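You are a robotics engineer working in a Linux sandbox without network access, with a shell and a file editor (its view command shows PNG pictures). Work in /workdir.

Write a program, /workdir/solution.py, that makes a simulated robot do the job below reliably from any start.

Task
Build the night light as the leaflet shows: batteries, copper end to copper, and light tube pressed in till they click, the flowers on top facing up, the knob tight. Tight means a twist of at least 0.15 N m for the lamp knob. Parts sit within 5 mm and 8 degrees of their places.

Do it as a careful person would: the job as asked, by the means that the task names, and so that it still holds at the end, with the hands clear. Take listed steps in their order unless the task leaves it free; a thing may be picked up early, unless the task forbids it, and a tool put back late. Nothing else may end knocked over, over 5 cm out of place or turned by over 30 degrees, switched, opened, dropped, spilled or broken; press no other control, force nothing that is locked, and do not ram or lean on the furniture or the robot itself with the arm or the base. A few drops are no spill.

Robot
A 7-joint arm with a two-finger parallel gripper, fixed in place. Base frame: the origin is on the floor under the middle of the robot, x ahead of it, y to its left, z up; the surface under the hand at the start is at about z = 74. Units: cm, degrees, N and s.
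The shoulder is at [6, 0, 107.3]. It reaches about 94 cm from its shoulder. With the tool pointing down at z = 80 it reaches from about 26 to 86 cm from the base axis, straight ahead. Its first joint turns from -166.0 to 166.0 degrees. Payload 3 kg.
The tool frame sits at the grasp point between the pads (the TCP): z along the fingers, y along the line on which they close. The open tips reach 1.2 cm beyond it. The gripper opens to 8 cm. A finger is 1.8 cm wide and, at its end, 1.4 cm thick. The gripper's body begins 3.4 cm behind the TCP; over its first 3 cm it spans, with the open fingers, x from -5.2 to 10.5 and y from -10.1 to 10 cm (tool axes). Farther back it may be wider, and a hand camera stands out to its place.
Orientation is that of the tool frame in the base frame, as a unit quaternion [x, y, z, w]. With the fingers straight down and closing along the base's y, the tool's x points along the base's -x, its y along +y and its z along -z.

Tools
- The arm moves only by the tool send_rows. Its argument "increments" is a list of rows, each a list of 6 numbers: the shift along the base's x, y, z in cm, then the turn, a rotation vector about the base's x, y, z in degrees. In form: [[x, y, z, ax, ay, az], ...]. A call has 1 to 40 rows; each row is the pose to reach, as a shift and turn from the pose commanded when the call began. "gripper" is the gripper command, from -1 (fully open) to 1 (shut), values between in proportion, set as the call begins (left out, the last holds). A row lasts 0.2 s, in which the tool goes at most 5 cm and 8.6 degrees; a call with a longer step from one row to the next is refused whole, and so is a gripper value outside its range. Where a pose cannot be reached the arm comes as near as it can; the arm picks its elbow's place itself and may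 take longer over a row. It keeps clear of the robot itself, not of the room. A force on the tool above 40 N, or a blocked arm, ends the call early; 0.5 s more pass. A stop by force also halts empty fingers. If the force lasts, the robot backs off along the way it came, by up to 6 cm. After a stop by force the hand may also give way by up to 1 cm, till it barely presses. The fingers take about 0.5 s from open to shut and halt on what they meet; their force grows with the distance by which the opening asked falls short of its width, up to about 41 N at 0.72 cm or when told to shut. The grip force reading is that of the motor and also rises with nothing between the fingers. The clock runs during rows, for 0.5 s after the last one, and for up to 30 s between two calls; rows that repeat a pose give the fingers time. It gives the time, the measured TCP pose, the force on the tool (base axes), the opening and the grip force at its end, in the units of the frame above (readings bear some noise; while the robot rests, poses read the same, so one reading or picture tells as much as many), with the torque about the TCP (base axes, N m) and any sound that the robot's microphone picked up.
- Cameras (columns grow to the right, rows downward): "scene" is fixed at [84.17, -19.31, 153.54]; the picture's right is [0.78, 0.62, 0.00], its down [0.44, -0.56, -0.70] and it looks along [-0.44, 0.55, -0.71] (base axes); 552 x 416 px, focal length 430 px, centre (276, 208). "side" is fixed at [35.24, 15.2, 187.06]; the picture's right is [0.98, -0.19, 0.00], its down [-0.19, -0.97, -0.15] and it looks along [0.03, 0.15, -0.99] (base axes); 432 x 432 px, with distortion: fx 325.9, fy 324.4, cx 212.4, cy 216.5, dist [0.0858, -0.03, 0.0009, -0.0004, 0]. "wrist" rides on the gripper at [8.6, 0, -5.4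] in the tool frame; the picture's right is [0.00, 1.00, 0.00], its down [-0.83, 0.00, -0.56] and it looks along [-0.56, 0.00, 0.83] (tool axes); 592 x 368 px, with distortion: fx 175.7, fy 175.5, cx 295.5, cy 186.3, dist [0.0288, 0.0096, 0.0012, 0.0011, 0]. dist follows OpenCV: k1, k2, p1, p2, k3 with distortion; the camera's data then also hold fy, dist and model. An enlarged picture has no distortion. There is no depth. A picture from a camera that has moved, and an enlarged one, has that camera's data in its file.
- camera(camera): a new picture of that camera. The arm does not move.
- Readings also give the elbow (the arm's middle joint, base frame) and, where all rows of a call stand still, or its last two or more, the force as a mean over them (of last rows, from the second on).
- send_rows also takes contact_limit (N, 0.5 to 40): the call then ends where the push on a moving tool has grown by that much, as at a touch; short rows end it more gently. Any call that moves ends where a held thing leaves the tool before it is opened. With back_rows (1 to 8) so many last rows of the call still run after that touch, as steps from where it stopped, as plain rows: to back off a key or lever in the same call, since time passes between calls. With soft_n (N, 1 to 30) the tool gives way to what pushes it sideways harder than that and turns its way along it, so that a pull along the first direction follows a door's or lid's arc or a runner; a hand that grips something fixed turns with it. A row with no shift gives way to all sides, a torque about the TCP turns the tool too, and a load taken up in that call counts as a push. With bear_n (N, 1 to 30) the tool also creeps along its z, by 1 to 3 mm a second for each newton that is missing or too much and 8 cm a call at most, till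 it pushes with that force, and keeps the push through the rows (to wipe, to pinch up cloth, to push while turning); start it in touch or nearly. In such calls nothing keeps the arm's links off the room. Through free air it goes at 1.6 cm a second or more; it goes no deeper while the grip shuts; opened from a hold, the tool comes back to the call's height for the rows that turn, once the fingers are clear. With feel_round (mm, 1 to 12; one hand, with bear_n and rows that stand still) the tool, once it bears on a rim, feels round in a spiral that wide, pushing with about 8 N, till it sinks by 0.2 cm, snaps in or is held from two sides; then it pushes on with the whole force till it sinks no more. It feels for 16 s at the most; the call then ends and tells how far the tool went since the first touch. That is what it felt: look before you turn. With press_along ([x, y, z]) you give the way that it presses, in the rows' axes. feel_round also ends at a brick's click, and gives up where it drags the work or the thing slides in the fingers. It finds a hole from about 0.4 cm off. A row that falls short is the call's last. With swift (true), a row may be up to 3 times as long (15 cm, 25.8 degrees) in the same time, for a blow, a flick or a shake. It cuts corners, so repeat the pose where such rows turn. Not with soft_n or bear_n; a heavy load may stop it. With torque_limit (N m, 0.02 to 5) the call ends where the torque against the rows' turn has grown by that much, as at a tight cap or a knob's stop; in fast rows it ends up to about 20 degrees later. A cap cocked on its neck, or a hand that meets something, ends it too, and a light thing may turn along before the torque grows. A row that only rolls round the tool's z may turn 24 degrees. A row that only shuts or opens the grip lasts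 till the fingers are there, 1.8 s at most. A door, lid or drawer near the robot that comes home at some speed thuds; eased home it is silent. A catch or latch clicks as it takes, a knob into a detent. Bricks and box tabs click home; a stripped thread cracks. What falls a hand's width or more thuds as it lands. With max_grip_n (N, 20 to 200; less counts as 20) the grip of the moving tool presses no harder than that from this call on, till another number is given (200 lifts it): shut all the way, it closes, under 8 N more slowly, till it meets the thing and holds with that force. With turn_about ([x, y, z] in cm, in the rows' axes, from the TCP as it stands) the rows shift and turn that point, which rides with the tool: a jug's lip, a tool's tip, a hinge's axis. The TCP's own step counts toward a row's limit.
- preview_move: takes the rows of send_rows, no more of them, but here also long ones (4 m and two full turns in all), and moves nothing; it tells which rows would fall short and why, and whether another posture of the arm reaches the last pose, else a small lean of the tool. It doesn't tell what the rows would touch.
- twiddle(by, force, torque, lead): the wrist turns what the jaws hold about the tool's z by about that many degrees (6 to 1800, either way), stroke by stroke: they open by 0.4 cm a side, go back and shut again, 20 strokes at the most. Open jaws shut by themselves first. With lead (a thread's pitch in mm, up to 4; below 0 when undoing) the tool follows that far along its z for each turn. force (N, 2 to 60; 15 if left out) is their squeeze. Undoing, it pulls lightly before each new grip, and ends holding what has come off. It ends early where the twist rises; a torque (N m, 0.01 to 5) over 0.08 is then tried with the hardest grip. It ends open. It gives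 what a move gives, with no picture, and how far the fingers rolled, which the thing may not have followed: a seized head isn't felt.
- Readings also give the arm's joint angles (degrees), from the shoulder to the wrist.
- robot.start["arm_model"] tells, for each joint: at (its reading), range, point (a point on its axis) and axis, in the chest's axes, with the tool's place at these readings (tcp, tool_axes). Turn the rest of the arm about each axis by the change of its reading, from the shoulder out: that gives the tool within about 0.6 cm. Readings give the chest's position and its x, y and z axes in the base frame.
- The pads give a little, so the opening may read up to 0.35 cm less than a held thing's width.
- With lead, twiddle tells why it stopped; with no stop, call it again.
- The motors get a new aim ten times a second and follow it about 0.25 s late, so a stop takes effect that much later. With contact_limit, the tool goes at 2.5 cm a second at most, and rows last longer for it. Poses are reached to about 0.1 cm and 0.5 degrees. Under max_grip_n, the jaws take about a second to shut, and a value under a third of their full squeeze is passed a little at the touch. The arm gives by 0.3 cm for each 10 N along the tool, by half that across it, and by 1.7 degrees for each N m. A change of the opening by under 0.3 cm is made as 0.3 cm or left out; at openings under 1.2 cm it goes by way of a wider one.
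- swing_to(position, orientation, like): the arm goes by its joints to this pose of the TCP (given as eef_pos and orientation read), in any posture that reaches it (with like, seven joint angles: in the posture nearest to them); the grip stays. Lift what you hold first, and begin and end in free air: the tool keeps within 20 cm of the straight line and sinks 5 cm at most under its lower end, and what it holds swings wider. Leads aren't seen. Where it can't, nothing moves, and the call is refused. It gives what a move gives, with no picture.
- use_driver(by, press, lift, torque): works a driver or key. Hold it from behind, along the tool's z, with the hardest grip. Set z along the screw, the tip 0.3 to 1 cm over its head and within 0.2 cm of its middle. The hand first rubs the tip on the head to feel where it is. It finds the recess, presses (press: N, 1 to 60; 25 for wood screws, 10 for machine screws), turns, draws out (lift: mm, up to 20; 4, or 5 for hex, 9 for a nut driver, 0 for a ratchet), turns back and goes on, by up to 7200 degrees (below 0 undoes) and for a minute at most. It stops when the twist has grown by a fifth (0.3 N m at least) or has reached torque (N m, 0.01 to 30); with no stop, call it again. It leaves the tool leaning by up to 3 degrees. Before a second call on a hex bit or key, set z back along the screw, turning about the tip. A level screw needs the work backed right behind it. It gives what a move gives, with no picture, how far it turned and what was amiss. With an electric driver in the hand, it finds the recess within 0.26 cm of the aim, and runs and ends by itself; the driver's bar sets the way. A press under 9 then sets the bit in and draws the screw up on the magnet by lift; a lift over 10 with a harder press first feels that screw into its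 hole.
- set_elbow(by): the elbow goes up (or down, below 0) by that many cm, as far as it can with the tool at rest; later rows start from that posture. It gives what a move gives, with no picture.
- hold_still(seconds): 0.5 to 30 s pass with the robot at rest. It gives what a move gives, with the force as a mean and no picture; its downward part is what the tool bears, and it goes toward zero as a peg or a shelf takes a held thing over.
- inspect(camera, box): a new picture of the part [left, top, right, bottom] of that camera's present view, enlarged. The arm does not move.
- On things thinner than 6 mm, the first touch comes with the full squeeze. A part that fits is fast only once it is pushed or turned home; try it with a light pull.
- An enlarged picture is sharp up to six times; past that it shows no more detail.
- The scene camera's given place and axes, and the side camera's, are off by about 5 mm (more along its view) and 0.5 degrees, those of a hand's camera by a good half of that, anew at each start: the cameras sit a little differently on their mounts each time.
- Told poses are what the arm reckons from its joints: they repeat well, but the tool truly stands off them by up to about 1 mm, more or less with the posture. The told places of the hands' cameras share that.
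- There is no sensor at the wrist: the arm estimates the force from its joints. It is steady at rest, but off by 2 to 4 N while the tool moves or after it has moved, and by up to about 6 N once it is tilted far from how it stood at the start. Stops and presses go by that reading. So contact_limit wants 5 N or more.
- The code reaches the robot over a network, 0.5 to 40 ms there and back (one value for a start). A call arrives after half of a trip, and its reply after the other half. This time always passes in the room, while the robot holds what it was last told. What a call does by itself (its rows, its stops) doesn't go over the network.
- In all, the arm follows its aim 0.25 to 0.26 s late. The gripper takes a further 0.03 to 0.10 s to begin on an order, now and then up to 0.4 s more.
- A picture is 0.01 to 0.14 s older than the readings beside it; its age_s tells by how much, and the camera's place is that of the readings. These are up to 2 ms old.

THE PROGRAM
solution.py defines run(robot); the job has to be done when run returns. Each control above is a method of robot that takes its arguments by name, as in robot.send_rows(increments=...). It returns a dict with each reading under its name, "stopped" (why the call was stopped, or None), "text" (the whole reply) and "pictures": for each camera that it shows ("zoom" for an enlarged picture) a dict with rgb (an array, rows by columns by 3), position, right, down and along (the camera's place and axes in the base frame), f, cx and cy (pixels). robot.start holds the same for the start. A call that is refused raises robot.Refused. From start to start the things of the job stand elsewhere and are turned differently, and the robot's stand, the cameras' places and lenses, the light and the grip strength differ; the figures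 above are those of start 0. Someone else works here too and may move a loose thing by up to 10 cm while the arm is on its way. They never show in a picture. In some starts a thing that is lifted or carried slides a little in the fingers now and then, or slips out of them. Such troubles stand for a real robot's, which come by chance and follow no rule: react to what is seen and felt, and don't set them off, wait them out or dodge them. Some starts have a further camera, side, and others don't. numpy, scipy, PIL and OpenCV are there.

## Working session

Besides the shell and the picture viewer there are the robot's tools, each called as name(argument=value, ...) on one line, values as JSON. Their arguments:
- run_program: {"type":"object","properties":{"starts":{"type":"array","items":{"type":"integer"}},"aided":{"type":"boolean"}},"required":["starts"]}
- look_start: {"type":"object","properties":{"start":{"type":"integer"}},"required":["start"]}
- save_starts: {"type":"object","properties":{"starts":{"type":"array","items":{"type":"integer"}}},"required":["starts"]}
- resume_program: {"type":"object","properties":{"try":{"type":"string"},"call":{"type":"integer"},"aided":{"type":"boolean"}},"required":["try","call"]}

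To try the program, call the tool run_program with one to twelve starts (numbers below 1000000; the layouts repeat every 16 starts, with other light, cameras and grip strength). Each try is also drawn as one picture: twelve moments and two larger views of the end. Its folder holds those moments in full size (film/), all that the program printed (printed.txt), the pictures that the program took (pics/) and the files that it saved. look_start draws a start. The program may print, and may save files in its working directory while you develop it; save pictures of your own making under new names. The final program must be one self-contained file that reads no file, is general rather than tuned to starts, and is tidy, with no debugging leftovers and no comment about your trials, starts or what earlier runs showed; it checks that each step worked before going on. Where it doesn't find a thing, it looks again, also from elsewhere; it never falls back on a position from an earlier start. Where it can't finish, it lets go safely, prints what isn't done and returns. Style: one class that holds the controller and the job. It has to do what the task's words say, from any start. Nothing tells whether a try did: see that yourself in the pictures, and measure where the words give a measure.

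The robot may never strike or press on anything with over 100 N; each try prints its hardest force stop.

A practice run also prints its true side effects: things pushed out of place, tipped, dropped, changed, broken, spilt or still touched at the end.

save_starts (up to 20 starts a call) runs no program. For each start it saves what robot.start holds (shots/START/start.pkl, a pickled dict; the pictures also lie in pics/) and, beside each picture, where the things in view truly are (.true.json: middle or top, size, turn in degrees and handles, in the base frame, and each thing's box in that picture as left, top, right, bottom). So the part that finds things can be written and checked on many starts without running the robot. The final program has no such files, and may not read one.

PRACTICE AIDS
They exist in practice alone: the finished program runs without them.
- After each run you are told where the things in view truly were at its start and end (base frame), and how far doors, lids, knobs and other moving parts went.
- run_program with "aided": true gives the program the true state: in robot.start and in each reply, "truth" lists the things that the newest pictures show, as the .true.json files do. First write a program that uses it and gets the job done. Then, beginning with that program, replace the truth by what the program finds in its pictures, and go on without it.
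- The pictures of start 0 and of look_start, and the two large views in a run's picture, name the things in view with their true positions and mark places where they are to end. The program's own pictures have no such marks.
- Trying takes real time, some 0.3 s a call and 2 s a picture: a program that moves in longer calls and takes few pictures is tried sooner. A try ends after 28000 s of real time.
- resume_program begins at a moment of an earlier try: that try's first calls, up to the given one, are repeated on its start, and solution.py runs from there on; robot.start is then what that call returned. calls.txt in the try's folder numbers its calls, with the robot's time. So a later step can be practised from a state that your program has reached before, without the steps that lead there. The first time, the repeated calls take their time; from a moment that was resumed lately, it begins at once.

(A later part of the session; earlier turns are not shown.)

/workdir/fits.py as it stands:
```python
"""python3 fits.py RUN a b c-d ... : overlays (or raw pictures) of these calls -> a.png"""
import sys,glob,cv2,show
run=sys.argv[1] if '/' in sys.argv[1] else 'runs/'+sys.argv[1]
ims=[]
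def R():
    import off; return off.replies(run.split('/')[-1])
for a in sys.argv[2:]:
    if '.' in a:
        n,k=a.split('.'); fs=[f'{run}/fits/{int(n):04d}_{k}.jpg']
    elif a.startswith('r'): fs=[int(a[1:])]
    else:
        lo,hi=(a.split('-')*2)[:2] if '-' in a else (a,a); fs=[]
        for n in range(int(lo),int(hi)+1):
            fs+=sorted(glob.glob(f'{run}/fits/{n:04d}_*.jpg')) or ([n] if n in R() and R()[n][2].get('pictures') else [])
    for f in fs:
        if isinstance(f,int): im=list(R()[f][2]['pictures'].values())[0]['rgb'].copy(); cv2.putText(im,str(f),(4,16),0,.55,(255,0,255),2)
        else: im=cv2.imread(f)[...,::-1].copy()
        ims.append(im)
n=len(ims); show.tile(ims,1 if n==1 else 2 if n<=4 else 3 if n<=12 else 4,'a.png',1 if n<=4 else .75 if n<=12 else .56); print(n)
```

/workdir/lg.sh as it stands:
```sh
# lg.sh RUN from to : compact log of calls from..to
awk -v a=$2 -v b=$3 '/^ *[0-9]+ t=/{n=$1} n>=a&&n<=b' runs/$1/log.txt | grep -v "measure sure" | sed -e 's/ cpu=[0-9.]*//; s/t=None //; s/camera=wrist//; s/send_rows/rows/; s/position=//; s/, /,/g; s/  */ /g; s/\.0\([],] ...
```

run_program(starts=[1,3,9,10,11,13], aided=true)

```text
start 1: the program ran to its end; ended at 998 s after 599 calls; force stops 0; side effects: none; picture: runs/025_start1/film.png
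truly, at the start (base frame, cm): lamp foot middle [54.9, 55.3, 76.7], turned -71.0 degrees; battery cover middle [8.1, 77.9, 76.7], turned 46.0 degrees; red ring middle [62.4, 35.0, 75.4], turned 120.0 degrees; mirror disc middle [69.0, 12.8, 81.2], turned -41.0 degrees; orange ring middle [69.2, 53.1, 74.9], turned -43.0 degrees; mirror disc middle [72.6, 17.0, 81.2], turned -41.0 degrees; yellow ring middle [65.4, 23.3, 75.7], turned 92.0 degrees; mirror disc middle [76.3, 21.3, 81.2], turned -41.0 degrees; green ring middle [70.7, 30.8, 75.7], turned 116.0 degrees; mirror disc middle [79.9, 25.5, 81.2], turned -41.0 degrees; blue ring middle [66.8, 38.5, 75.7], turned 75.0 degrees; violet flower disc middle [83.5, 29.8, 81.2], turned -41.0 degrees; fibre washer middle [17.6, 71.7, 75.9], turned -41.0 degrees; lamp battery middle [34.4, 72.6, 75.5], turned -56.0 degrees; lamp battery middle [25.0, 74.5, 75.5], turned -20.0 degrees; light tube middle [26.5, 65.9, 81.3], turned -41.0 degrees
truly, at the end (base frame, cm): lamp foot middle [55.0, 55.3, 76.7], turned -71.0 degrees; battery cover middle [55.0, 55.3, 77.5], turned -56.0 degrees; red ring middle [54.9, 55.2, 80.7], turned 28.0 degrees; mirror disc middle [55.0, 55.3, 81.7], turned 16.0 degrees; orange ring middle [55.0, 55.3, 82.6], turned 18.0 degrees; mirror disc middle [55.0, 55.3, 83.6], turned 15.0 degrees; yellow ring middle [55.0, 55.3, 84.5], turned 159.0 degrees; mirror disc middle [55.0, 55.3, 85.5], turned 13.0 degrees; green ring middle [55.0, 55.3, 86.5], turned 139.0 degrees; mirror disc middle [55.0, 55.3, 87.4], turned 11.0 degrees; blue ring middle [55.0, 55.3, 88.4], turned 95.0 degrees; violet flower disc middle [55.0, 55.3, 89.3], turned 87.0 degrees; fibre washer middle [55.0, 55.3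, 89.5], turned -64.0 degrees; lamp battery middle [56.1, 52.2, 76.6], turned -71.0 degrees; lamp battery middle [53.9, 58.4, 76.6], turned -71.0 degrees; light tube middle [55.0, 55.3, 84.6], turned -62.0 degrees
first battery: it cannot be placed as it is held
cover: it slipped out of the fingers
cover: it did not come to rest over the lamp
The night light is built.
calls 599 time 997.4

start 3: the program ran to its end; ended at 937 s after 659 calls; force stops 0; side effects: none; picture: runs/025_start3/film.png
truly, at the start (base frame, cm): lamp foot middle [49.2, 37.4, 76.7], turned 54.0 degrees; battery cover middle [13.3, 73.6, 76.7], turned 29.0 degrees; red ring middle [50.2, 7.3, 75.7], turned -168.0 degrees; mirror disc middle [57.5, 0.9, 81.2], turned -45.0 degrees; orange ring middle [76.4, 25.9, 74.9], turned -54.0 degrees; mirror disc middle [61.5, 4.8, 81.2], turned -45.0 degrees; yellow ring middle [42.8, 11.3, 75.7], turned 105.0 degrees; mirror disc middle [65.5, 8.7, 81.2], turned -45.0 degrees; green ring middle [51.9, 18.7, 75.7], turned 99.0 degrees; mirror disc middle [69.4, 12.7, 81.2], turned -45.0 degrees; blue ring middle [56.3, -3.2, 75.7], turned 43.0 degrees; violet flower disc middle [73.4, 16.6, 81.2], turned -45.0 degrees; fibre washer middle [12.0, 60.7, 75.9], turned -46.0 degrees; lamp battery middle [12.4, 44.0, 75.5], turned 119.0 degrees; lamp battery middle [25.5, 56.3, 75.5], turned 91.0 degrees; light tube middle [20.3, 54.2, 81.3], turned -46.0 degrees
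truly, at the end (base frame, cm): lamp foot middle [49.1, 37.4, 76.7], turned 54.0 degrees; battery cover middle [49.2, 37.4, 77.5], turned 8.0 degrees; red ring middle [49.2, 37.4, 80.7], turned -137.0 degrees; mirror disc middle [58.2, -0.7, 81.2], turned -42.0 degrees; orange ring middle [49.2, 37.4, 82.6], turned 33.0 degrees; mirror disc middle [49.1, 37.4, 81.6], turned 5.0 degrees; yellow ring middle [49.1, 37.4, 84.5], turned 141.0 degrees; mirror disc middle [49.1, 37.4, 83.5], turned 5.0 degrees; green ring middle [49.2, 37.4, 86.4], turned 144.0 degrees; mirror disc middle [49.1, 37.3, 85.5], turned 6.0 degrees; blue ring middle [57.4, -4.6, 75.7], turned 45.0 degrees; violet flower disc middle [73.5, 16.0, 81.2], turned -43.0 degrees; fibre washer middle [12.0, 60.7, 75.9], turned -46.0 degrees; lamp battery middle [51.1, 40.1, 76.6], turned 54.0 degrees; lamp battery middle [47.2, 34.7, 76.6], turned 55.0 degrees; light tube middle [49.1, 37.4, 84.6], turned -73.0 degrees
cover: it did not come to rest over the lamp
mirror disc 3: it does not show clearly in the fingers
mirror disc 4: it is not to be seen
mirror disc 4: it is not to be seen
mirror disc 4: it is not to be seen
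mirror disc 4: it is not to be seen
mirror disc 4: it is not to be seen
mirror disc 4: it is not to be seen
mirror disc 4: it is not to be seen
Not done: mirror disc 4, blue ring, flower disc, washer, knob
calls 659 time 936.6

start 9: the program ran to its end; ended at 737 s after 534 calls; force stops 0; side effects: none; picture: runs/025_start9/film.png
truly, at the start (base frame, cm): lamp foot middle [47.1, 66.0, 76.7], turned -144.0 degrees; battery cover middle [25.7, 80.2, 76.7], turned 57.0 degrees; red ring middle [46.3, 33.4, 75.4], turned 9.0 degrees; mirror disc middle [61.9, 21.0, 81.2], turned -46.0 degrees; orange ring middle [66.8, 50.4, 75.7], turned 55.0 degrees; mirror disc middle [66.0, 24.9, 81.2], turned -46.0 degrees; yellow ring middle [53.7, 19.9, 74.9], turned -86.0 degrees; mirror disc middle [70.0, 28.8, 81.2], turned -46.0 degrees; green ring middle [85.6, 35.6, 75.7], turned -11.0 degrees; mirror disc middle [74.1, 32.6, 81.2], turned -46.0 degrees; blue ring middle [66.0, 38.1, 75.7], turned 35.0 degrees; violet flower disc middle [78.1, 36.5, 81.2], turned -46.0 degrees; fibre washer middle [12.3, 77.1, 75.9], turned -51.0 degrees; lamp battery middle [0.5, 77.0, 75.5], turned 174.0 degrees; lamp battery middle [9.9, 82.9, 75.5], turned 115.0 degrees; light tube middle [20.2, 69.9, 81.3], turned -51.0 degrees
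truly, at the end (base frame, cm): lamp foot middle [47.1, 66.1, 76.7], turned -144.0 degrees; battery cover middle [47.2, 66.1, 77.5], turned 23.0 degrees; red ring middle [47.1, 66.1, 80.7], turned -70.0 degrees; mirror disc middle [47.1, 66.1, 81.6], turned 35.0 degrees; orange ring middle [47.1, 66.1, 82.6], turned 82.0 degrees; mirror disc middle [47.1, 66.0, 83.5], turned 33.0 degrees; yellow ring middle [47.2, 66.0, 84.5], turned -66.0 degrees; mirror disc middle [47.1, 66.1, 85.5], turned 33.0 degrees; green ring middle [85.6, 35.6, 75.7], turned -11.0 degrees; mirror disc middle [74.1, 32.6, 81.2], turned -46.0 degrees; blue ring middle [66.0, 38.1, 75.7], turned 35.0 degrees; violet flower disc middle [78.1, 36.5, 81.2], turned -46.0 degrees; fibre washer middle [12.3, 77.1, 75.9], turned -51.0 degrees; lamp battery middle [49.8, 68.0, 76.7], turned -144.0 degrees; lamp battery middle [44.5, 64.1, 76.6], turned -144.0 degrees; light tube middle [47.1, 66.1, 84.6], turned -65.0 degrees
green ring: it is not to be seen
green ring: it is not to be seen
green ring: it is not to be seen
green ring: it is not to be seen
green ring: it is not to be seen
green ring: it is not to be seen
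green ring: it is not to be seen
Not done: green ring, mirror disc 4, blue ring, flower disc, washer, knob
calls 534 time 736.5

start 10: the program ran to its end; ended at 463 s after 197 calls; force stops 0; side effects: none; picture: runs/025_start10/film.png
truly, at the start (base frame, cm): lamp foot middle [41.4, 46.6, 76.7], turned -160.0 degrees; battery cover middle [11.3, 82.3, 76.7], turned -147.0 degrees; red ring middle [80.9, 21.7, 75.7], turned 134.0 degrees; mirror disc middle [58.6, 7.0, 81.2], turned -45.0 degrees; orange ring middle [61.9, 45.6, 74.9], turned 37.0 degrees; mirror disc middle [62.6, 10.9, 81.2], turned -45.0 degrees; yellow ring middle [52.6, 15.2, 75.7], turned 80.0 degrees; mirror disc middle [66.6, 14.9, 81.2], turned -45.0 degrees; green ring middle [59.7, 1.3, 75.7], turned -13.0 degrees; mirror disc middle [70.5, 18.8, 81.2], turned -45.0 degrees; blue ring middle [47.0, 20.5, 75.7], turned 147.0 degrees; violet flower disc middle [74.5, 22.8, 81.2], turned -45.0 degrees; fibre washer middle [12.9, 67.5, 75.9], turned -50.0 degrees; lamp battery middle [4.9, 65.0, 75.5], turned -134.0 degrees; lamp battery middle [27.4, 60.3, 75.3], turned 34.0 degrees; light tube middle [20.8, 60.4, 81.3], turned -50.0 degrees
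truly, at the end (base frame, cm): lamp foot middle [41.4, 46.6, 76.7], turned -160.0 degrees; battery cover middle [41.4, 46.7, 77.5], turned -178.0 degrees; red ring middle [80.9, 21.7, 75.7], turned 134.0 degrees; mirror disc middle [58.6, 7.0, 81.2], turned -45.0 degrees; orange ring middle [61.9, 45.6, 74.9], turned 37.0 degrees; mirror disc middle [62.6, 10.9, 81.2], turned -45.0 degrees; yellow ring middle [52.6, 15.2, 75.7], turned 80.0 degrees; mirror disc middle [66.6, 14.9, 81.2], turned -45.0 degrees; green ring middle [59.7, 1.3, 75.7], turned -13.0 degrees; mirror disc middle [70.5, 18.8, 81.2], turned -45.0 degrees; blue ring middle [47.0, 20.5, 75.7], turned 147.0 degrees; violet flower disc middle [74.5, 22.8, 81.2], turned -45.0 degrees; fibre washer middle [12.9, 67.5, 75.9], turned -50.0 degrees; lamp battery middle [38.3, 45.5, 76.7], turned -161.0 degrees; lamp battery middle [44.5, 47.7, 76.7], turned -162.0 degrees; light tube middle [41.4, 46.6, 84.6], turned -71.0 degrees
red ring: there is no way to take it
red ring: there is no way to take it
red ring: there is no way to take it
red ring: there is no way to take it
red ring: there is no way to take it
red ring: there is no way to take it
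red ring: there is no way to take it
Not done: red ring, mirror disc 1, orange ring, mirror disc 2, yellow ring, mirror disc 3, green ring, mirror disc 4, blue ring, flower disc, washer, knob
calls 197 time 463.2

start 11: the program ran to its end; ended at 896 s after 511 calls; force stops 0; side effects: none; picture: runs/025_start11/film.png
truly, at the start (base frame, cm): lamp foot middle [48.8, 42.1, 76.7], turned 141.0 degrees; battery cover middle [10.8, 79.9, 76.7], turned 35.0 degrees; red ring middle [54.8, 24.4, 75.7], turned -152.0 degrees; mirror disc middle [56.7, 10.7, 81.2], turned -45.0 degrees; orange ring middle [82.4, 44.0, 74.9], turned 4.0 degrees; mirror disc middle [60.6, 14.7, 81.2], turned -45.0 degrees; yellow ring middle [43.8, 22.3, 75.7], turned 179.0 degrees; mirror disc middle [64.6, 18.7, 81.2], turned -45.0 degrees; green ring middle [57.2, 29.3, 75.7], turned 163.0 degrees; mirror disc middle [68.5, 22.7, 81.2], turned -45.0 degrees; blue ring middle [49.7, 18.1, 75.7], turned 48.0 degrees; violet flower disc middle [72.5, 26.7, 81.2], turned -45.0 degrees; fibre washer middle [13.7, 64.7, 75.9], turned -38.0 degrees; lamp battery middle [15.8, 50.1, 75.5], turned -116.0 degrees; lamp battery middle [30.2, 63.3, 75.5], turned 106.0 degrees; light tube middle [22.9, 59.4, 81.3], turned -38.0 degrees
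truly, at the end (base frame, cm): lamp foot middle [48.8, 42.1, 76.7], turned 141.0 degrees; battery cover middle [48.8, 42.1, 77.5], turned -14.0 degrees; red ring middle [48.8, 42.1, 80.7], turned -68.0 degrees; mirror disc middle [48.8, 42.1, 81.7], turned 9.0 degrees; orange ring middle [48.8, 42.1, 82.6], turned -17.0 degrees; mirror disc middle [48.8, 42.1, 83.6], turned 10.0 degrees; yellow ring middle [48.8, 42.1, 84.5], turned -107.0 degrees; mirror disc middle [48.8, 42.1, 85.5], turned 10.0 degrees; green ring middle [48.8, 42.1, 86.5], turned -138.0 degrees; mirror disc middle [48.8, 42.1, 87.4], turned 9.0 degrees; blue ring middle [48.8, 42.1, 88.4], turned 96.0 degrees; violet flower disc middle [48.8, 42.1, 89.3], turned 105.0 degrees; fibre washer middle [48.8, 42.1, 89.5], turned -67.0 degrees; lamp battery middle [51.4, 40.0, 76.6], turned 140.0 degrees; lamp battery middle [46.3, 44.2, 76.7], turned 140.0 degrees; light tube middle [48.8, 42.1, 84.6], turned -67.0 degrees
The night light is built.
calls 511 time 895.6

start 13: the program ran to its end; ended at 1043 s after 631 calls; force stops 0; side effects: none; picture: runs/025_start13/film.png
truly, at the start (base frame, cm): lamp foot middle [55.9, 51.5, 76.7], turned -147.0 degrees; battery cover middle [20.6, 81.1, 76.7], turned 63.0 degrees; red ring middle [64.4, 5.6, 75.4], turned 81.0 degrees; mirror disc middle [65.6, 11.6, 81.2], turned -47.0 degrees; orange ring middle [71.7, 41.5, 75.7], turned 136.0 degrees; mirror disc middle [69.7, 15.4, 81.2], turned -47.0 degrees; yellow ring middle [62.7, 29.6, 75.7], turned -50.0 degrees; mirror disc middle [73.8, 19.2, 81.2], turned -47.0 degrees; green ring middle [57.9, 19.3, 75.7], turned -149.0 degrees; mirror disc middle [77.9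, 23.1, 81.2], turned -47.0 degrees; blue ring middle [59.4, 12.6, 75.7], turned -160.0 degrees; violet flower disc middle [82.0, 26.9, 81.2], turned -47.0 degrees; fibre washer middle [20.5, 66.6, 75.9], turned -52.0 degrees; lamp battery middle [24.9, 63.3, 75.5], turned 44.0 degrees; lamp battery middle [11.4, 70.0, 75.5], turned 60.0 degrees; light tube middle [28.2, 59.3, 81.3], turned -52.0 degrees
truly, at the end (base frame, cm): lamp foot middle [55.9, 51.5, 76.7], turned -147.0 degrees; battery cover middle [55.9, 51.6, 77.5], turned 33.0 degrees; red ring middle [55.9, 51.5, 80.7], turned 85.0 degrees; mirror disc middle [55.9, 51.6, 81.7], turned -1.0 degrees; orange ring middle [55.9, 51.5, 82.6], turned 151.0 degrees; mirror disc middle [55.9, 51.5, 83.6], turned 17.0 degrees; yellow ring middle [55.9, 51.5, 84.5], turned -28.0 degrees; mirror disc middle [55.9, 51.5, 85.5], turned 15.0 degrees; green ring middle [55.9, 51.5, 86.5], turned -115.0 degrees; mirror disc middle [55.9, 51.5, 87.4], turned 18.0 degrees; blue ring middle [55.9, 51.5, 88.4], turned -150.0 degrees; violet flower disc middle [55.9, 51.5, 89.3], turned 91.0 degrees; fibre washer middle [55.9, 51.5, 89.5], turned -79.0 degrees; lamp battery middle [58.7, 53.3, 76.7], turned -147.0 degrees; lamp battery middle [53.2, 49.7, 76.6], turned -146.0 degrees; light tube middle [55.9, 51.5, 84.6], turned -80.0 degrees
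first battery: it cannot be placed as it is held
first battery: it does not go into its place
mirror disc 1: it does not show clearly in the fingers
The night light is built.
calls 631 time 1043.1
```

```bash
cd /workdir && for s in 1 3 13; do echo S$s; grep -n -B1 "!!!" runs/025_start$s/log.txt | cut -c1-150 | head -12; grep "lamp NOT" runs/025_start$s/log.txt | wc -l; done; grep -n "=== do cover\|=== do tube\|=== do mirror disc [34]\|=== recover" runs/025_start3/log.txt | head
```

```text
S1
122-  51 t=67.6 cpu=0.0 send_rows n=1 to=[0.0, 0.0, 3.0, 0.0, 0.0, 0.0] -> p=[34.17, 72.52, 82.43] F=[0.6, -1.9, 0.8] w=1.27  
123:!!! first battery it cannot be placed as it is held
--
265- 145 t=192.8 cpu=0.0 send_rows n=1 to=[0.0, 0.0, 3.0, 0.0, 0.0, 0.0] -> p=[8.01, 77.97, 84.82] F=[-0.8, -2.4, 2.0] w=0.0 stopped in row 1: the hel
266:!!! cover it slipped out of the fingers
--
331-       measure sure 0.58
332:!!! cover it did not come to rest over the lamp
2
S3
257-       measure sure 0.65
258:!!! cover it did not come to rest over the lamp
--
614-     held mirror disc 3 moved None in_hand [0.09 0.   5.41] axis [ 0. -1.  0.] | ERR [0.1 0.1 0. ] truth yaw 6.0 tilt 180
615:!!! mirror disc 3 it does not show clearly in the fingers
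--
763- 472 t=None cpu=0.0 camera camera=wrist
764:!!! mirror disc 4 it is not to be seen
--
809- 503 t=None cpu=0.0 camera camera=wrist
810:!!! mirror disc 4 it is not to be seen
--
2
S13
142-  57 t=108.0 cpu=0.0 send_rows n=1 to=[0.0, 0.0, 3.0, 0.0, 0.0, 0.0] -> p=[24.66, 63.48, 82.51] F=[-4.0, 0.8, -1.1] w=1.27  
143:!!! first battery it cannot be placed as it is held
--
180-  90 t=158.0 cpu=0.0 send_rows n=4 to=[0.0, 0.0, 6.97, 0.0, 0.0, 0.0] -> p=[36.81, 31.69, 82.8] F=[-2.7, -0.3, -0.2] w=1.28  
181:!!! recover it does not go into its place
--
525-     held mirror disc 1 moved None in_hand [0.37 0.   5.37] axis [-0. -1. -0.] | ERR [ 0.06 -1.12  0.17] truth yaw 6.0 tilt 179
526:!!! mirror disc 1 it does not show clearly in the fingers
0
208:=== do cover (state 115)
259:=== recover (state 144)
261:=== do cover (state 145)
304:=== do tube (state 172)
576:=== do mirror disc 3 (state 350)
616:=== recover (state 373)
630:=== do mirror disc 3 (state 384)
714:=== do mirror disc 4 (state 439)
765:=== recover (state 472)
767:=== do mirror disc 4 (state 473)
```

```bash
cd /workdir && sh lg.sh 025_start3 126 134 150; sh lg.sh 025_start3 350 400 165
```

```text
 126 t=158.7 rows n=5 to=[0,0,3,0,0,0] -> p=[13.35,73.6,81.85] F=[-0.1,0.9,-2.8] w=3.48 
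 127 t=159.6 rows n=1 to=[0,0,3,0,0,0] -> p=[13.38,73.56,84.85] F=[-0.3,1.1,1.1] w=3.48 
 128 t=163.6 swing_to [54.2,42.4,87.5] like=[41,30,0,106,-0,44,-3] -> p=[54.13,42.47,87.45] F=[-0.4,0.8,-0.5] w=3.48 
 129 inspect 
 fit0 measure_held score 0.75 at [54.07 42.5 87.49] axis [-0. -0. -1.]
 held cover moved 0.04 in_hand [-0.05 0. 3.95] axis [ 0.01 -0. -1. ] | ERR [-0.12 0.01 0.02] truth yaw 3.0 tilt 0
 130 inspect 
 fit0 measure_lamp score 0.73 at [49.07 37.46 73.98] axis [0. 0. 1.]
 lamp NOT [49.15 37.55 73.96] yaw 54.2 tilt 0.00 | ERR [-0.05 0.15 -2.74] truth yaw 54.0 tilt 0
 131 t=165.6 rows n=1 to=[0.09,-0.1,0.97,0.02,0.08,0.18] -> p=[54.25,42.26,88.39] F=[-0.2,0.6,-0.7] w=3.48 
 132 inspect 
 fit0 measure_held score 0.75 at [54.2 42.28 88.37] axis [-0. -0.01 -1. ]
 held cover moved 0.0 in_hand [-0.05 0. 3.95] axis [ 0.01 -0. -1. ] | ERR [-0.08 -0. 0.04] truth yaw 4.0 tilt 0
 133 inspect 
 fit0 measure_lamp score 0.76 at [49.09 37.44 73.98] axis [0. 0. 1.]
 lamp NOT [49.15 37.55 73.96] yaw 54.2 tilt 0.00 | ERR [-0.05 0.15 -2.74] truth yaw 54.0 tilt 0
 134 t=169.2 swing_to [39.2,28.9,108] like=[41,-19,0,138,-0,61,-0] -> p=[39.19,28.83,107.99] F=[-0.3,1.2,-0.1] w=3.48 
 350 inspect 
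 fit0 measure score 0.66 at [49.05 37.43 84.58] axis [-0.01 -0.01 1. ]
=== do mirror disc 3 (state 350)
 351 t=516.9 rows n=1 to=[0,0,0,0,0,0] gripper=0.52 -> p=[49.14,37.44,95.32] F=[-0.1,0.2,0.3] w=1.92 
 352 t=519.9 swing_to [62.9,6.3,91.1] like=[6,17,0,122,0,41,51] -> p=[62.91,6.21,91.04] F=[-0.4,0.9,0.6] w=1.92 
 353 inspect 
 fit0 measure score 0.33 at [69.11 12.21 81.62] axis [-0.69 -0.72 -0.03]
 fit1 measure score 0.79 at [69.77 11.89 81.1 ] axis [-0.68 -0.74 0. ]
 remember mirror disc 3 [69.77 11.89 81.1 ] axis [-0.68 -0.74 0. ] | ERR [ 0.07 -0.01 -0.1 ] truth yaw -43.0 tilt 90
 354 t=522.9 rows n=3 to=[6.92,5.64,-0.03,0.06,0.24,2.81] -> p=[69.85,11.94,91.07] F=[-1.2,0.1,0.6] w=1.92 
 355 t=523.6 rows n=1 to=[-0.02,-0.09,-1.26,0.19,-0.06,-0.12] -> p=[69.89,11.84,89.8] F=[-0.2,0.3,-0.2] w=1.92 
 356 inspect 
 fit0 measure score 0.60 at [69.79 11.83 81.12] axis [-0.69 -0.73 -0. ]
 remember mirror disc 3 [69.79 11.83 81.12] axis [-0.69 -0.73 -0. ] | ERR [ 0.09 -0.07 -0.08] truth yaw -43.0 tilt 90
 357 t=524.4 rows n=1 to=[-0.04,-0.04,-1,-0.36,-0.22,-0.02] -> p=[69.8,11.78,88.82] F=[-1,0.2,1] w=1.92 
 358 t=527.0 rows n=10 to=[0.05,0.02,-3.82,0.08,-0.02,-0.12] contact_limit=6 -> p=[69.82,11.78,84.99] F=[0.6,0.6,0.2] w=1.92 
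 359 t=527.9 rows n=1 to=[0,0,0,0,0,0] gripper=1.0 max_grip_n=200 -> p=[69.83,11.78,84.98] F=[0.7,0.8,0.1] w=0.11 
 360 t=529.4 rows n=5 to=[0,0,3,0,0,0] -> p=[69.84,11.76,87.96] F=[-0.1,0.3,-0.4] w=0.11 
 361 t=530.1 rows n=1 to=[0,0,3,0,0,0] -> p=[69.8,11.75,90.92] F=[-0.1,0.1,1] w=0.11 
 362 t=535.8 swing_to [43.1,28.7,106.8] like=[13,-6,0,150,97,85,-53] -> p=[43.1,28.7,106.77] F=[0.1,-0.6,1.2] w=0.11 
 363 t=537.3 swing_to [49.4,33.6,94.8] like=[16,21,1,133,101,84,-65] -> p=[49.43,33.67,94.79] F=[0.1,-1.1,2] w=0.11 
 364 inspect 
 365 inspect 
 held mirror disc 3 moved None in_hand [-0.01 0. 3.89] axis [ 0. -1. 0.] | ERR [ 0.27 -1.4 -0.02] truth yaw 6.0 tilt 180
 366 inspect 
 fit0 measure_lamp score 0.61 at [49.14 37.48 73.96] axis [-0. 0. 1.]
 lamp ok [49.14 37.48 73.96] yaw 54.1 tilt 0.00 | ERR [ 0.04 0.08 -2.74] truth yaw 54.0 tilt 0
 367 t=538.4 rows n=1 to=[0.08,-0.11,0.99,-0.09,0.16,-0.04] -> p=[49.46,33.53,95.75] F=[-0.1,-0.9,0.3] w=0.11 
 368 inspect 
 369 inspect 
 held mirror disc 3 moved 1.53 in_hand [0.09 0. 5.41] axis [ 0. -1. 0.] | ERR [ 0.1 0.15 -0.06] truth yaw 6.0 tilt 180
 370 inspect 
 fit0 measure_lamp score 0.63 at [49.16 37.48 73.91] axis [-0. 0. 1.]
 lamp ok [49.16 37.48 73.91] yaw 54.1 tilt 0.00 | ERR [ 0.06 0.08 -2.79] truth yaw 54.0 tilt 0
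 371 t=539.6 rows n=1 to=[0.26,-1.47,0.98,0.08,0,-0.04] -> p=[49.67,32.04,96.64] F=[0.6,0.2,2.6] w=0.11 
 372 inspect 
 373 inspect 
 held mirror disc 3 moved None in_hand [0.09 0. 5.41] axis [ 0. -1. 0.] | ERR [0.1 0.1 0. ] truth yaw 6.0 tilt 180
!!! mirror disc 3 it does not show clearly in the fingers
=== recover (state 373)
 374 t=542.0 swing_to [49.7,32,108.6] like=[14,2,1,137,98,82,-49] -> p=[49.66,32,108.67] F=[-0.3,-1.9,-0.1] w=0.11 
 375 t=545.9 swing_to [69.8,11.8,96.4] like=[10,24,-0,102,0,54,54] -> p=[69.88,11.73,96.39] F=[-0.9,1.2,-0.7] w=0.11 
 376 t=546.8 rows n=2 to=[0.03,-0.03,-3.83,-0.3,0.28,0.04] -> p=[69.86,11.71,92.57] F=[0.5,-0.2,1.4] w=0.11 
 377 t=547.5 rows n=1 to=[0.05,-0.01,-0.91,0.3,-0.08,0.04] -> p=[69.9,11.72,91.69] F=[-0.8,0.2,1.8] w=0.11 
 378 t=549.4 rows n=7 to=[0,0,-0.31,0,0,0] -> p=[69.91,11.72,91.41] F=[-0.1,0,0.6] w=0.11 
 379 t=551.4 rows n=7 to=[0,0,-0.31,0,0,0] -> p=[69.96,11.72,91.1] F=[-0.7,2.1,0.8] w=0.11 
 380 t=553.3 rows n=7 to=[0,0,-0.31,0,0,0] -> p=[69.91,11.72,90.73] F=[-0.8,0.8,-0.2] w=0.11 
 381 t=555.2 rows n=7 to=[0,0,-0.31,0,0,0] -> p=[69.96,11.68,90.45] F=[0.9,0,0.2] w=0.11 
 382 t=558.5 rows n=14 to=[-0.05,0.02,-3.99,-0.21,-0.12,-0.07] contact_limit=6 -> p=[69.91,11.78,86.57] F=[-0.2,0,2.2] w=0.11 
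 lowered True sway 0.15 left 0.11 release 0.00 entry 4.90
 remember mirror disc 3 [69.79 11.83 81.12] axis [-0.69 -0.73 -0. ] | ERR [ 0.09 -0.07 -0.08] truth yaw -43.0 tilt 90
 383 t=559.4 rows n=1 to=[0,0,0,0,0,0] gripper=0.69 -> p=[69.9,11.8,86.42] F=[-0.2,0.1,-0.2] w=1.3 
 384 t=560.6 rows n=3 to=[0,0,5.17,0,0,0] -> p=[69.85,11.77,91.61] F=[0.4,1.1,0.2] w=1.3 
=== do mirror disc 3 (state 384)
 385 t=561.7 rows n=1 to=[0,0,0,0,0,0] gripper=0.52 -> p=[69.87,11.77,91.63] F=[0.7,1.1,0.2] w=1.89 
 386 t=563.6 swing_to [63.6,5.3,91] like=[5,18,0,121,0,41,49] -> p=[63.57,5.27,91] F=[-0.5,0.7,1.3] w=1.89 
 387 inspect 
 fit0 measure score 0.80 at [69.79 11.95 81.13] axis [-0.68 -0.73 0.01]
 remember mirror disc 3 [69.79 11.95 81.13] axis [-0.68 -0.73 0.01] | ERR [ 0.09 0.05 -0.07] truth yaw -43.0 tilt 90
 388 t=565.2 rows n=3 to=[6.36,6.7,0.01,-0.08,0.42,0.18] -> p=[69.97,11.97,90.96] F=[-1.3,-0.2,0] w=1.89 
 389 t=566.0 rows n=1 to=[-0.05,-0.01,-1.15,-0.12,-0.3,0.28] -> p=[69.85,12.03,89.91] F=[-0.6,0.3,1.5] w=1.89 
 390 t=566.7 rows n=1 to=[0.07,-0.07,-0.1,-0.18,-0.15,-0.33] -> p=[69.97,11.86,89.82] F=[-0.1,2.3,0.3] w=1.89 
 391 inspect 
 fit0 measure score 0.63 at [69.72 11.96 81.15] axis [-0.69 -0.72 0. ]
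 remember mirror disc 3 [69.72 11.96 81.15] axis [-0.69 -0.72 0. ] | ERR [ 0.02 0.06 -0.05] truth yaw -43.0 tilt 90
 392 t=567.5 rows n=1 to=[-0.14,0.08,-0.97,0.11,0.6,0.28] -> p=[69.83,11.96,88.83] F=[0.2,-0.9,1.5] w=1.89 
 393 t=570.0 rows n=10 to=[-0.01,-0.03,-3.78,-0.18,-0.15,-0.33] contact_limit=6 -> p=[69.8,11.95,85] F=[0.2,0.5,1.2] w=1.89 
 394 t=571.0 rows n=1 to=[0,0,0,0,0,0] gripper=1.0 max_grip_n=200 -> p=[69.8,11.92,85.01] F=[-2.2,1.2,0.5] w=0.11 
 395 t=572.5 rows n=5 to=[0,0,3,0,0,0] -> p=[69.81,11.96,88.01] F=[-0.7,0.9,-0.4] w=0.11 
 396 t=573.2 rows n=1 to=[0,0,3,0,0,0] -> p=[69.79,11.96,91.05] F=[-0.1,0.4,0.6] w=0.11 
 397 t=578.7 swing_to [43.1,28.7,106.7] like=[13,-6,0,149,97,85,-53] -> p=[43.13,28.74,106.76] F=[-0.4,-2.1,0.9] w=0.11 
 398 t=580.2 swing_to [49.4,33.6,94.7] like=[16,21,1,133,101,84,-65] -> p=[49.44,33.67,94.73] F=[-0.1,-2.5,2] w=0.11 
 399 inspect 
 400 inspect 
 held mirror disc 3 moved 0.17 in_hand [0.12 0. 3.82] axis [ 0. -1. 0.] | ERR [-0.08 0.05 0.03] truth yaw 7.0 tilt 180
```

```bash
cd /workdir && python3 fits.py 025_start3 128-133
```

```text
4
```

View /workdir/a.png

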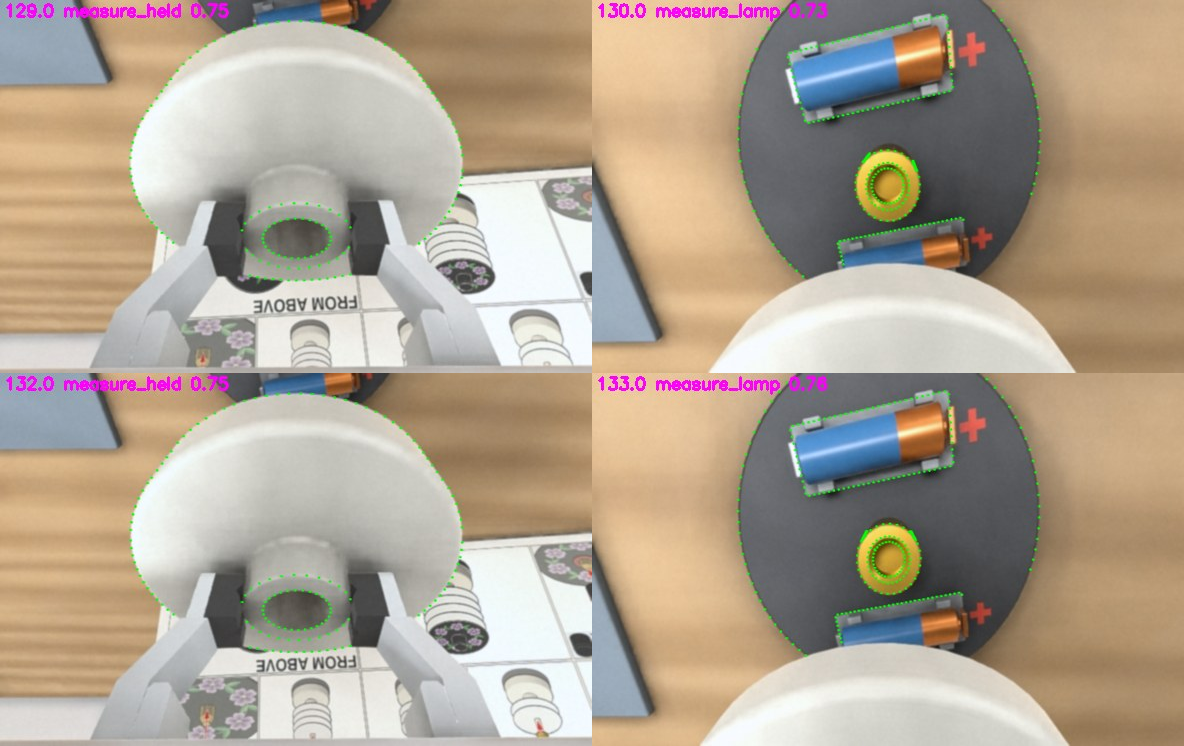

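```bash
cd /workdir && grep -h "measure_lamp score" runs/02[345]_*/log.txt | awk '{print $4}' | sort -n | awk '{a[NR]=$1} END{print NR; for(i=1;i<=12;i++) printf a[i]" "; print a[int(NR/10)], a[int(NR/2)]}'; grep -n "remember.*disc\|=== do\|remember blue\|rack\|find_discs" runs/025_start3/log.txt | cut -c1-140 | head -48
```

```text
309
0.47 0.48 0.48 0.50 0.50 0.51 0.51 0.51 0.51 0.51 0.52 0.52 0.55 0.66
20:       fit0 find_discs score 0.77 at [67.34 10.64 81.17] axis [-0.71 -0.71 -0.  ]
21:     remember mirror disc 1 [61.38  4.71 81.17] axis [-0.71 -0.71 -0.  ] | ERR [-0.12 -0.09 -0.03] truth yaw -45.0 tilt 90
22:     remember mirror disc 2 [65.36  8.66 81.17] axis [-0.71 -0.71 -0.  ] | ERR [-0.14 -0.04 -0.03] truth yaw -45.0 tilt 90
23:     remember mirror disc 3 [69.33 12.61 81.17] axis [-0.71 -0.71 -0.  ] | ERR [-0.07 -0.09 -0.03] truth yaw -45.0 tilt 90
24:     remember mirror disc 4 [73.3  16.56 81.17] axis [-0.71 -0.71 -0.  ] | ERR [ 3.9   3.86 -0.03] truth yaw -45.0 tilt 90
25:     remember flower disc [77.27 20.51 81.17] axis [-0.71 -0.71 -0.  ] | ERR [ 3.87  3.91 -0.03] truth yaw -45.0 tilt 90
57:     remember blue ring [56.37 -3.24 75.51] axis [-0. -0.  1.] | ERR [ 0.07 -0.04 -0.19] truth yaw 43.0 tilt 0
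97:=== do first battery (state 40)
151:=== do second battery (state 76)
208:=== do cover (state 115)
261:=== do cover (state 145)
304:=== do tube (state 172)
352:=== do red ring (state 202)
396:=== do mirror disc 1 (state 228)
402:     remember mirror disc 1 [61.52  4.79 81.1 ] axis [-0.71 -0.7   0.  ] | ERR [ 0.02 -0.01 -0.1 ] truth yaw -45.0 tilt 90
409:     remember mirror disc 1 [61.49  4.64 81.  ] axis [-0.72 -0.7   0.01] | ERR [-0.01 -0.16 -0.2 ] truth yaw -45.0 tilt 90
438:=== do orange ring (state 257)
494:=== do mirror disc 2 (state 297)
500:     remember mirror disc 2 [66.11  8.11 81.11] axis [-0.68 -0.74  0.06] | ERR [ 0.01  0.01 -0.09] truth yaw -43.0 tilt 87
507:     remember mirror disc 2 [66.07  8.   81.04] axis [-0.68 -0.73  0.07] | ERR [-0.03 -0.1  -0.16] truth yaw -43.0 tilt 87
535:=== do yellow ring (state 325)
576:=== do mirror disc 3 (state 350)
584:     remember mirror disc 3 [69.77 11.89 81.1 ] axis [-0.68 -0.74  0.  ] | ERR [ 0.07 -0.01 -0.1 ] truth yaw -43.0 tilt 90
590:     remember mirror disc 3 [69.79 11.83 81.12] axis [-0.69 -0.73 -0.  ] | ERR [ 0.09 -0.07 -0.08] truth yaw -43.0 tilt 90
627:     remember mirror disc 3 [69.79 11.83 81.12] axis [-0.69 -0.73 -0.  ] | ERR [ 0.09 -0.07 -0.08] truth yaw -43.0 tilt 90
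630:=== do mirror disc 3 (state 384)
636:     remember mirror disc 3 [69.79 11.95 81.13] axis [-0.68 -0.73  0.01] | ERR [ 0.09  0.05 -0.07] truth yaw -43.0 tilt 90
643:     remember mirror disc 3 [69.72 11.96 81.15] axis [-0.69 -0.72  0.  ] | ERR [ 0.02  0.06 -0.05] truth yaw -43.0 tilt 90
671:=== do green ring (state 412)
714:=== do mirror disc 4 (state 439)
767:=== do mirror disc 4 (state 473)
813:=== do mirror disc 4 (state 504)
859:=== do mirror disc 4 (state 535)
905:=== do mirror disc 4 (state 566)
951:=== do mirror disc 4 (state 597)
997:=== do mirror disc 4 (state 628)
```

```bash
cd /workdir && sed -n 14,21p runs/025_start3/log.txt | cut -c1-150; sh lg.sh 025_start3 258 280 165; python3 fits.py 025_start3 r11 13
```

```text
   9 t=6.4 cpu=1.1 swing_to position=[43.7, 32.8, 108.0] like=[41.0, -8.0, 0.0, 127.0, -0.0, 62.0, -0.0] -> p=[43.67, 32.75, 107.99] F=[-0.5, 1.4, 0.4
  10 t=None cpu=0.0 camera camera=wrist
  11 t=10.5 cpu=1.8 swing_to position=[54.7, 11.2, 108.0] like=[13.0, -8.0, 0.0, 127.0, -0.0, 62.0, -0.0] -> p=[54.64, 11.35, 108.03] F=[0.0, 0.1, 0.5
  12 t=None cpu=0.0 camera camera=wrist
  13 t=12.4 cpu=0.9 swing_to position=[51.9, 5.4, 107.2] like=[7.0, -15.0, 0.0, 135.0, -0.0, 60.0, -0.0] -> p=[51.78, 5.35, 107.19] F=[-0.4, -0.3, -0.
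  14 t=None cpu=0.0 inspect camera=wrist box=[163.0, 107.0, 438.0, 278.0]
       fit0 find_discs score 0.77 at [67.34 10.64 81.17] axis [-0.71 -0.71 -0.  ]
     remember mirror disc 1 [61.38  4.71 81.17] axis [-0.71 -0.71 -0.  ] | ERR [-0.12 -0.09 -0.03] truth yaw -45.0 tilt 90
 258 t=363.6 rows n=1 to=[0,0,0,0,0,0] gripper=-0.15 -> p=[49.94,29.54,95.18] F=[-0.3,-0.7,2.2] w=4.59 
 259 t=365.3 swing_to [49.9,29.6,101.2] like=[12,11,0,137,97,86,-58] -> p=[49.86,29.54,101.21] F=[1.5,-0.5,2.3] w=4.59 
 260 t=369.3 swing_to [74,32.4,88.4] like=[34,57,1,61,-42,76,-63] -> p=[74.03,32.39,88.43] F=[0.4,0.1,0] w=4.59 
 261 t=370.3 swing_to [74,32.4,82.4] like=[34,63,1,58,-43,73,-60] -> p=[74.08,32.41,82.48] F=[0.5,0.3,0.6] w=4.59 
 262 inspect 
 fit0 measure score 0.90 at [76.26 25.93 74.92] axis [0. 0. 1.]
 fit1 measure score 0.91 at [76.26 25.93 74.92] axis [ 0. -0. 1.]
 remember orange ring [76.26 25.93 74.92] axis [ 0. -0. 1.] | ERR [-0.14 0.03 0.02] truth yaw -54.0 tilt 0
 263 t=390.8 rows n=1 to=[-0.39,-0.24,-0.61,-2.29,-0.37,1.21] -> p=[73.65,32.18,81.85] F=[0.3,0.9,0.1] w=4.59 
 264 t=393.5 rows n=11 to=[1.41,-3.15,-3.63,-0.11,-0.11,-0.23] contact_limit=6 -> p=[75.1,28.97,78.25] F=[0.5,0.5,0.7] w=4.59 
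 265 t=394.2 rows n=1 to=[-0.04,0.06,-0.03,-0.15,-0.09,-0.14] -> p=[75.06,29.03,78.2] F=[-1.3,0.3,-1] w=4.59 
 266 inspect 
 fit0 measure score 0.95 at [76.26 25.97 74.89] axis [ 0. -0.01 1. ]
 remember orange ring [76.26 25.97 74.89] axis [ 0. -0. 1.] | ERR [-0.14 0.07 -0.01] truth yaw -54.0 tilt 0
 267 t=395.1 rows n=1 to=[0.33,-0.81,-0.9,0.35,0.04,0.36] -> p=[75.3,28.32,77.28] F=[0.4,1.5,0] w=4.59 
 268 t=396.8 rows n=6 to=[0.69,-1.48,-1.59,-0.31,0.32,-0.15] contact_limit=6 -> p=[76.01,26.72,75.63] F=[0.4,1.1,-0.3] w=4.59 
 269 t=398.3 rows n=1 to=[0,0,0,0,0,0] gripper=1.0 max_grip_n=200 -> p=[76.04,26.72,75.68] F=[-0.5,0,-0.1] w=2.7 
 270 t=399.8 rows n=5 to=[0,0,3,0,0,0] -> p=[76.01,26.72,78.71] F=[0.2,-0.7,-0.8] w=2.7 
 271 t=400.5 rows n=1 to=[0,0,3,0,0,0] -> p=[76.03,26.64,81.64] F=[0.9,0.1,0] w=2.7 
 272 t=404.1 swing_to [48.4,37.1,96.4] like=[40,6,-4,133,-102,9,-68] -> p=[48.36,37.1,96.49] F=[-0.9,0.9,1] w=2.7 
 273 inspect 
 fit0 measure_held score 0.85 at [48.34 37.13 96.44] axis [ 0.62 0.26 -0.74]
 held orange ring moved 0.06 in_hand [ 0.13 -0.01 1.14] axis [ 0.69 0.01 -0.72] | ERR [-0.09 0.05 0.02] truth yaw 34.0 tilt 1
 274 inspect 
 fit0 measure_lamp score 0.96 at [49.01 37.34 73.98] axis [-0. -0. 1.]
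 lamp ok [49.01 37.34 73.98] yaw 54.1 tilt 0.00 | ERR [-0.19 -0.06 -2.72] truth yaw 54.0 tilt 0
 275 t=405.4 rows n=2 to=[-0.13,-0.12,-2.9,-0.14,-0.96,0.29] -> p=[48.27,36.97,93.62] F=[-1.6,2.2,0.6] w=2.7 
 276 t=406.2 rows n=1 to=[-0.04,0.01,-0.93,-0.27,0.31,-0.05] -> p=[48.18,36.95,92.65] F=[-0.9,1.2,2] w=2.7 
 277 t=408.1 rows n=7 to=[0,0,-0.29,0,0,0] -> p=[48.19,36.97,92.3] F=[-0.8,1.1,1.5] w=2.7 
 278 t=410.0 rows n=7 to=[0,0,-0.29,0,0,0] -> p=[48.22,36.97,92.01] F=[0.6,0.4,0.7] w=2.7 
 279 t=411.9 rows n=7 to=[0,0,-0.29,0,0,0] -> p=[48.23,36.99,91.71] F=[0.4,2,3.3] w=2.7 
 280 t=413.9 rows n=7 to=[0,0,-0.29,0,0,0] -> p=[48.24,37.03,91.45] F=[-1.5,1.3,0.5] w=2.7 Traceback (most recent call last):
  File "/workdir/fits.py", line 16, in <module>
    if isinstance(f,int): im=list(R()[f][2]['pictures'].values())[0]['rgb'].copy(); cv2.putText(im,str(f),(4,16),0,.55,(255,0,255),2)
                             ~~~~~~~~~~~~~~~~~~~~~~~~~~~~~~~~~~~~^^^
IndexError: list index out of range
```

View /workdir/a.png

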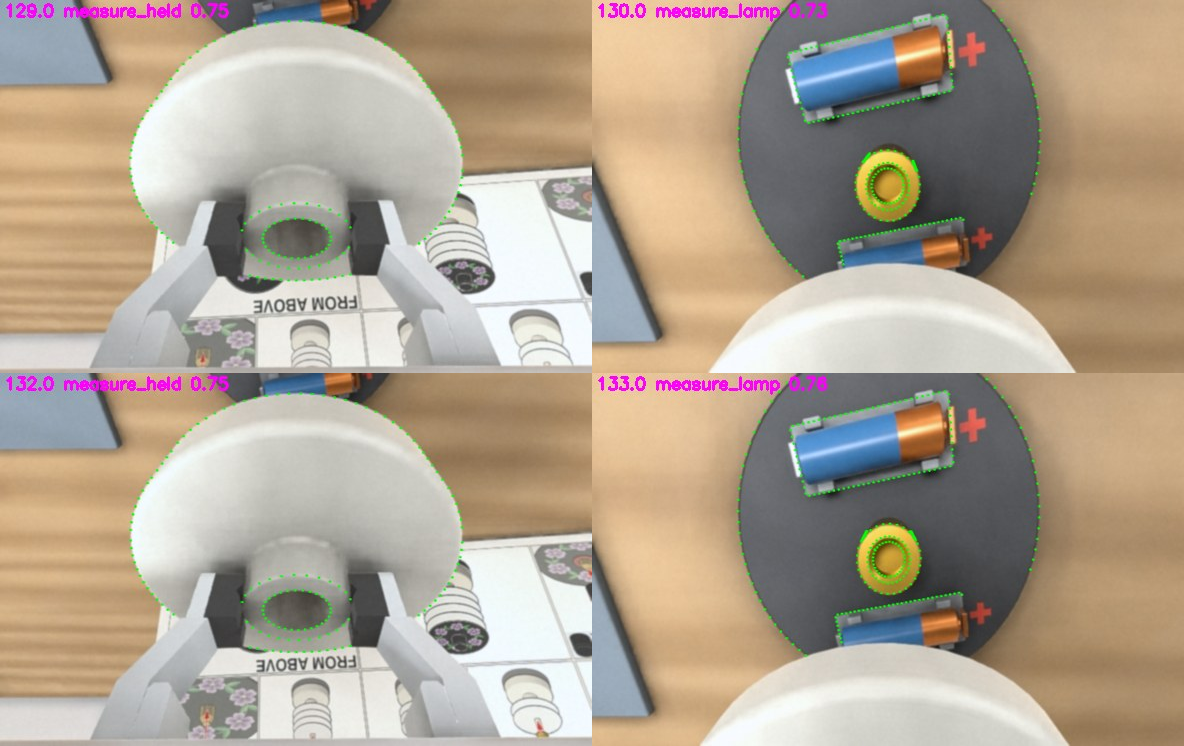

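```bash
cd /workdir && sh lg.sh 025_start3 229 242 165; python3 fits.py 025_start3 r12 14
```

```text
 229 t=294.7 rows n=1 to=[0,0,0,0,0,0] gripper=0.52 -> p=[49.09,37.49,95.25] F=[-0.5,0.7,0.6] w=1.92 
 230 t=298.0 swing_to [55,-1.6,91.1] like=[-2,5,0,139,0,36,43] -> p=[54.99,-1.66,91.09] F=[-0.9,0.8,1.6] w=1.92 
 231 inspect 
 fit0 measure score 0.77 at [61.52 4.79 81.1 ] axis [-0.71 -0.7 0. ]
 remember mirror disc 1 [61.52 4.79 81.1 ] axis [-0.71 -0.7 0. ] | ERR [ 0.02 -0.01 -0.1 ] truth yaw -45.0 tilt 90
 232 t=300.1 rows n=3 to=[6.61,6.44,-0.1,-0.23,0.02,-0.19] -> p=[61.67,4.84,90.96] F=[-1.1,1.2,0.9] w=1.92 
 233 t=300.9 rows n=1 to=[-0.07,-0.06,-1.17,0.44,-0.14,-0.19] -> p=[61.51,4.71,89.81] F=[0.1,0.1,1.2] w=1.92 
 234 t=301.6 rows n=1 to=[0.09,0.07,-0.02,-0.4,0.22,0.43] -> p=[61.61,4.79,89.78] F=[-0.9,1.1,0.6] w=1.92 
 235 inspect 
 fit0 measure score 0.80 at [61.49 4.64 81. ] axis [-0.72 -0.7 0.01]
 remember mirror disc 1 [61.49 4.64 81. ] axis [-0.72 -0.7 0.01] | ERR [-0.01 -0.16 -0.2 ] truth yaw -45.0 tilt 90
 236 t=302.5 rows n=1 to=[-0.04,-0.2,-1.1,0.34,-0.09,-0.19] -> p=[61.56,4.65,88.7] F=[-0.8,1.7,1] w=1.92 
 237 t=305.0 rows n=10 to=[0.01,-0.06,-3.82,-0.4,0.22,-0.19] contact_limit=6 -> p=[61.6,4.58,84.86] F=[0.5,0.2,0.7] w=1.92 
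 238 t=305.9 rows n=1 to=[0,0,0,0,0,0] gripper=1.0 max_grip_n=200 -> p=[61.63,4.6,84.87] F=[2.2,1.1,2.5] w=0.11 
 239 t=307.5 rows n=5 to=[0,0,3,0,0,0] -> p=[61.56,4.59,87.8] F=[0.1,-0.1,-0.8] w=0.11 
 240 t=308.2 rows n=1 to=[0,0,3,0,0,0] -> p=[61.56,4.58,90.88] F=[1.1,1.2,-0.5] w=0.11 
 241 t=314.6 swing_to [43.1,28.7,106.9] like=[13,-7,0,150,97,85,-53] -> p=[43.09,28.77,106.91] F=[1.2,-1.1,0.9] w=0.11 
 242 t=316.1 swing_to [49.4,33.6,94.9] like=[16,21,1,133,102,84,-65] -> p=[49.43,33.62,94.9] F=[1,-0.7,3] w=0.11 
2
```

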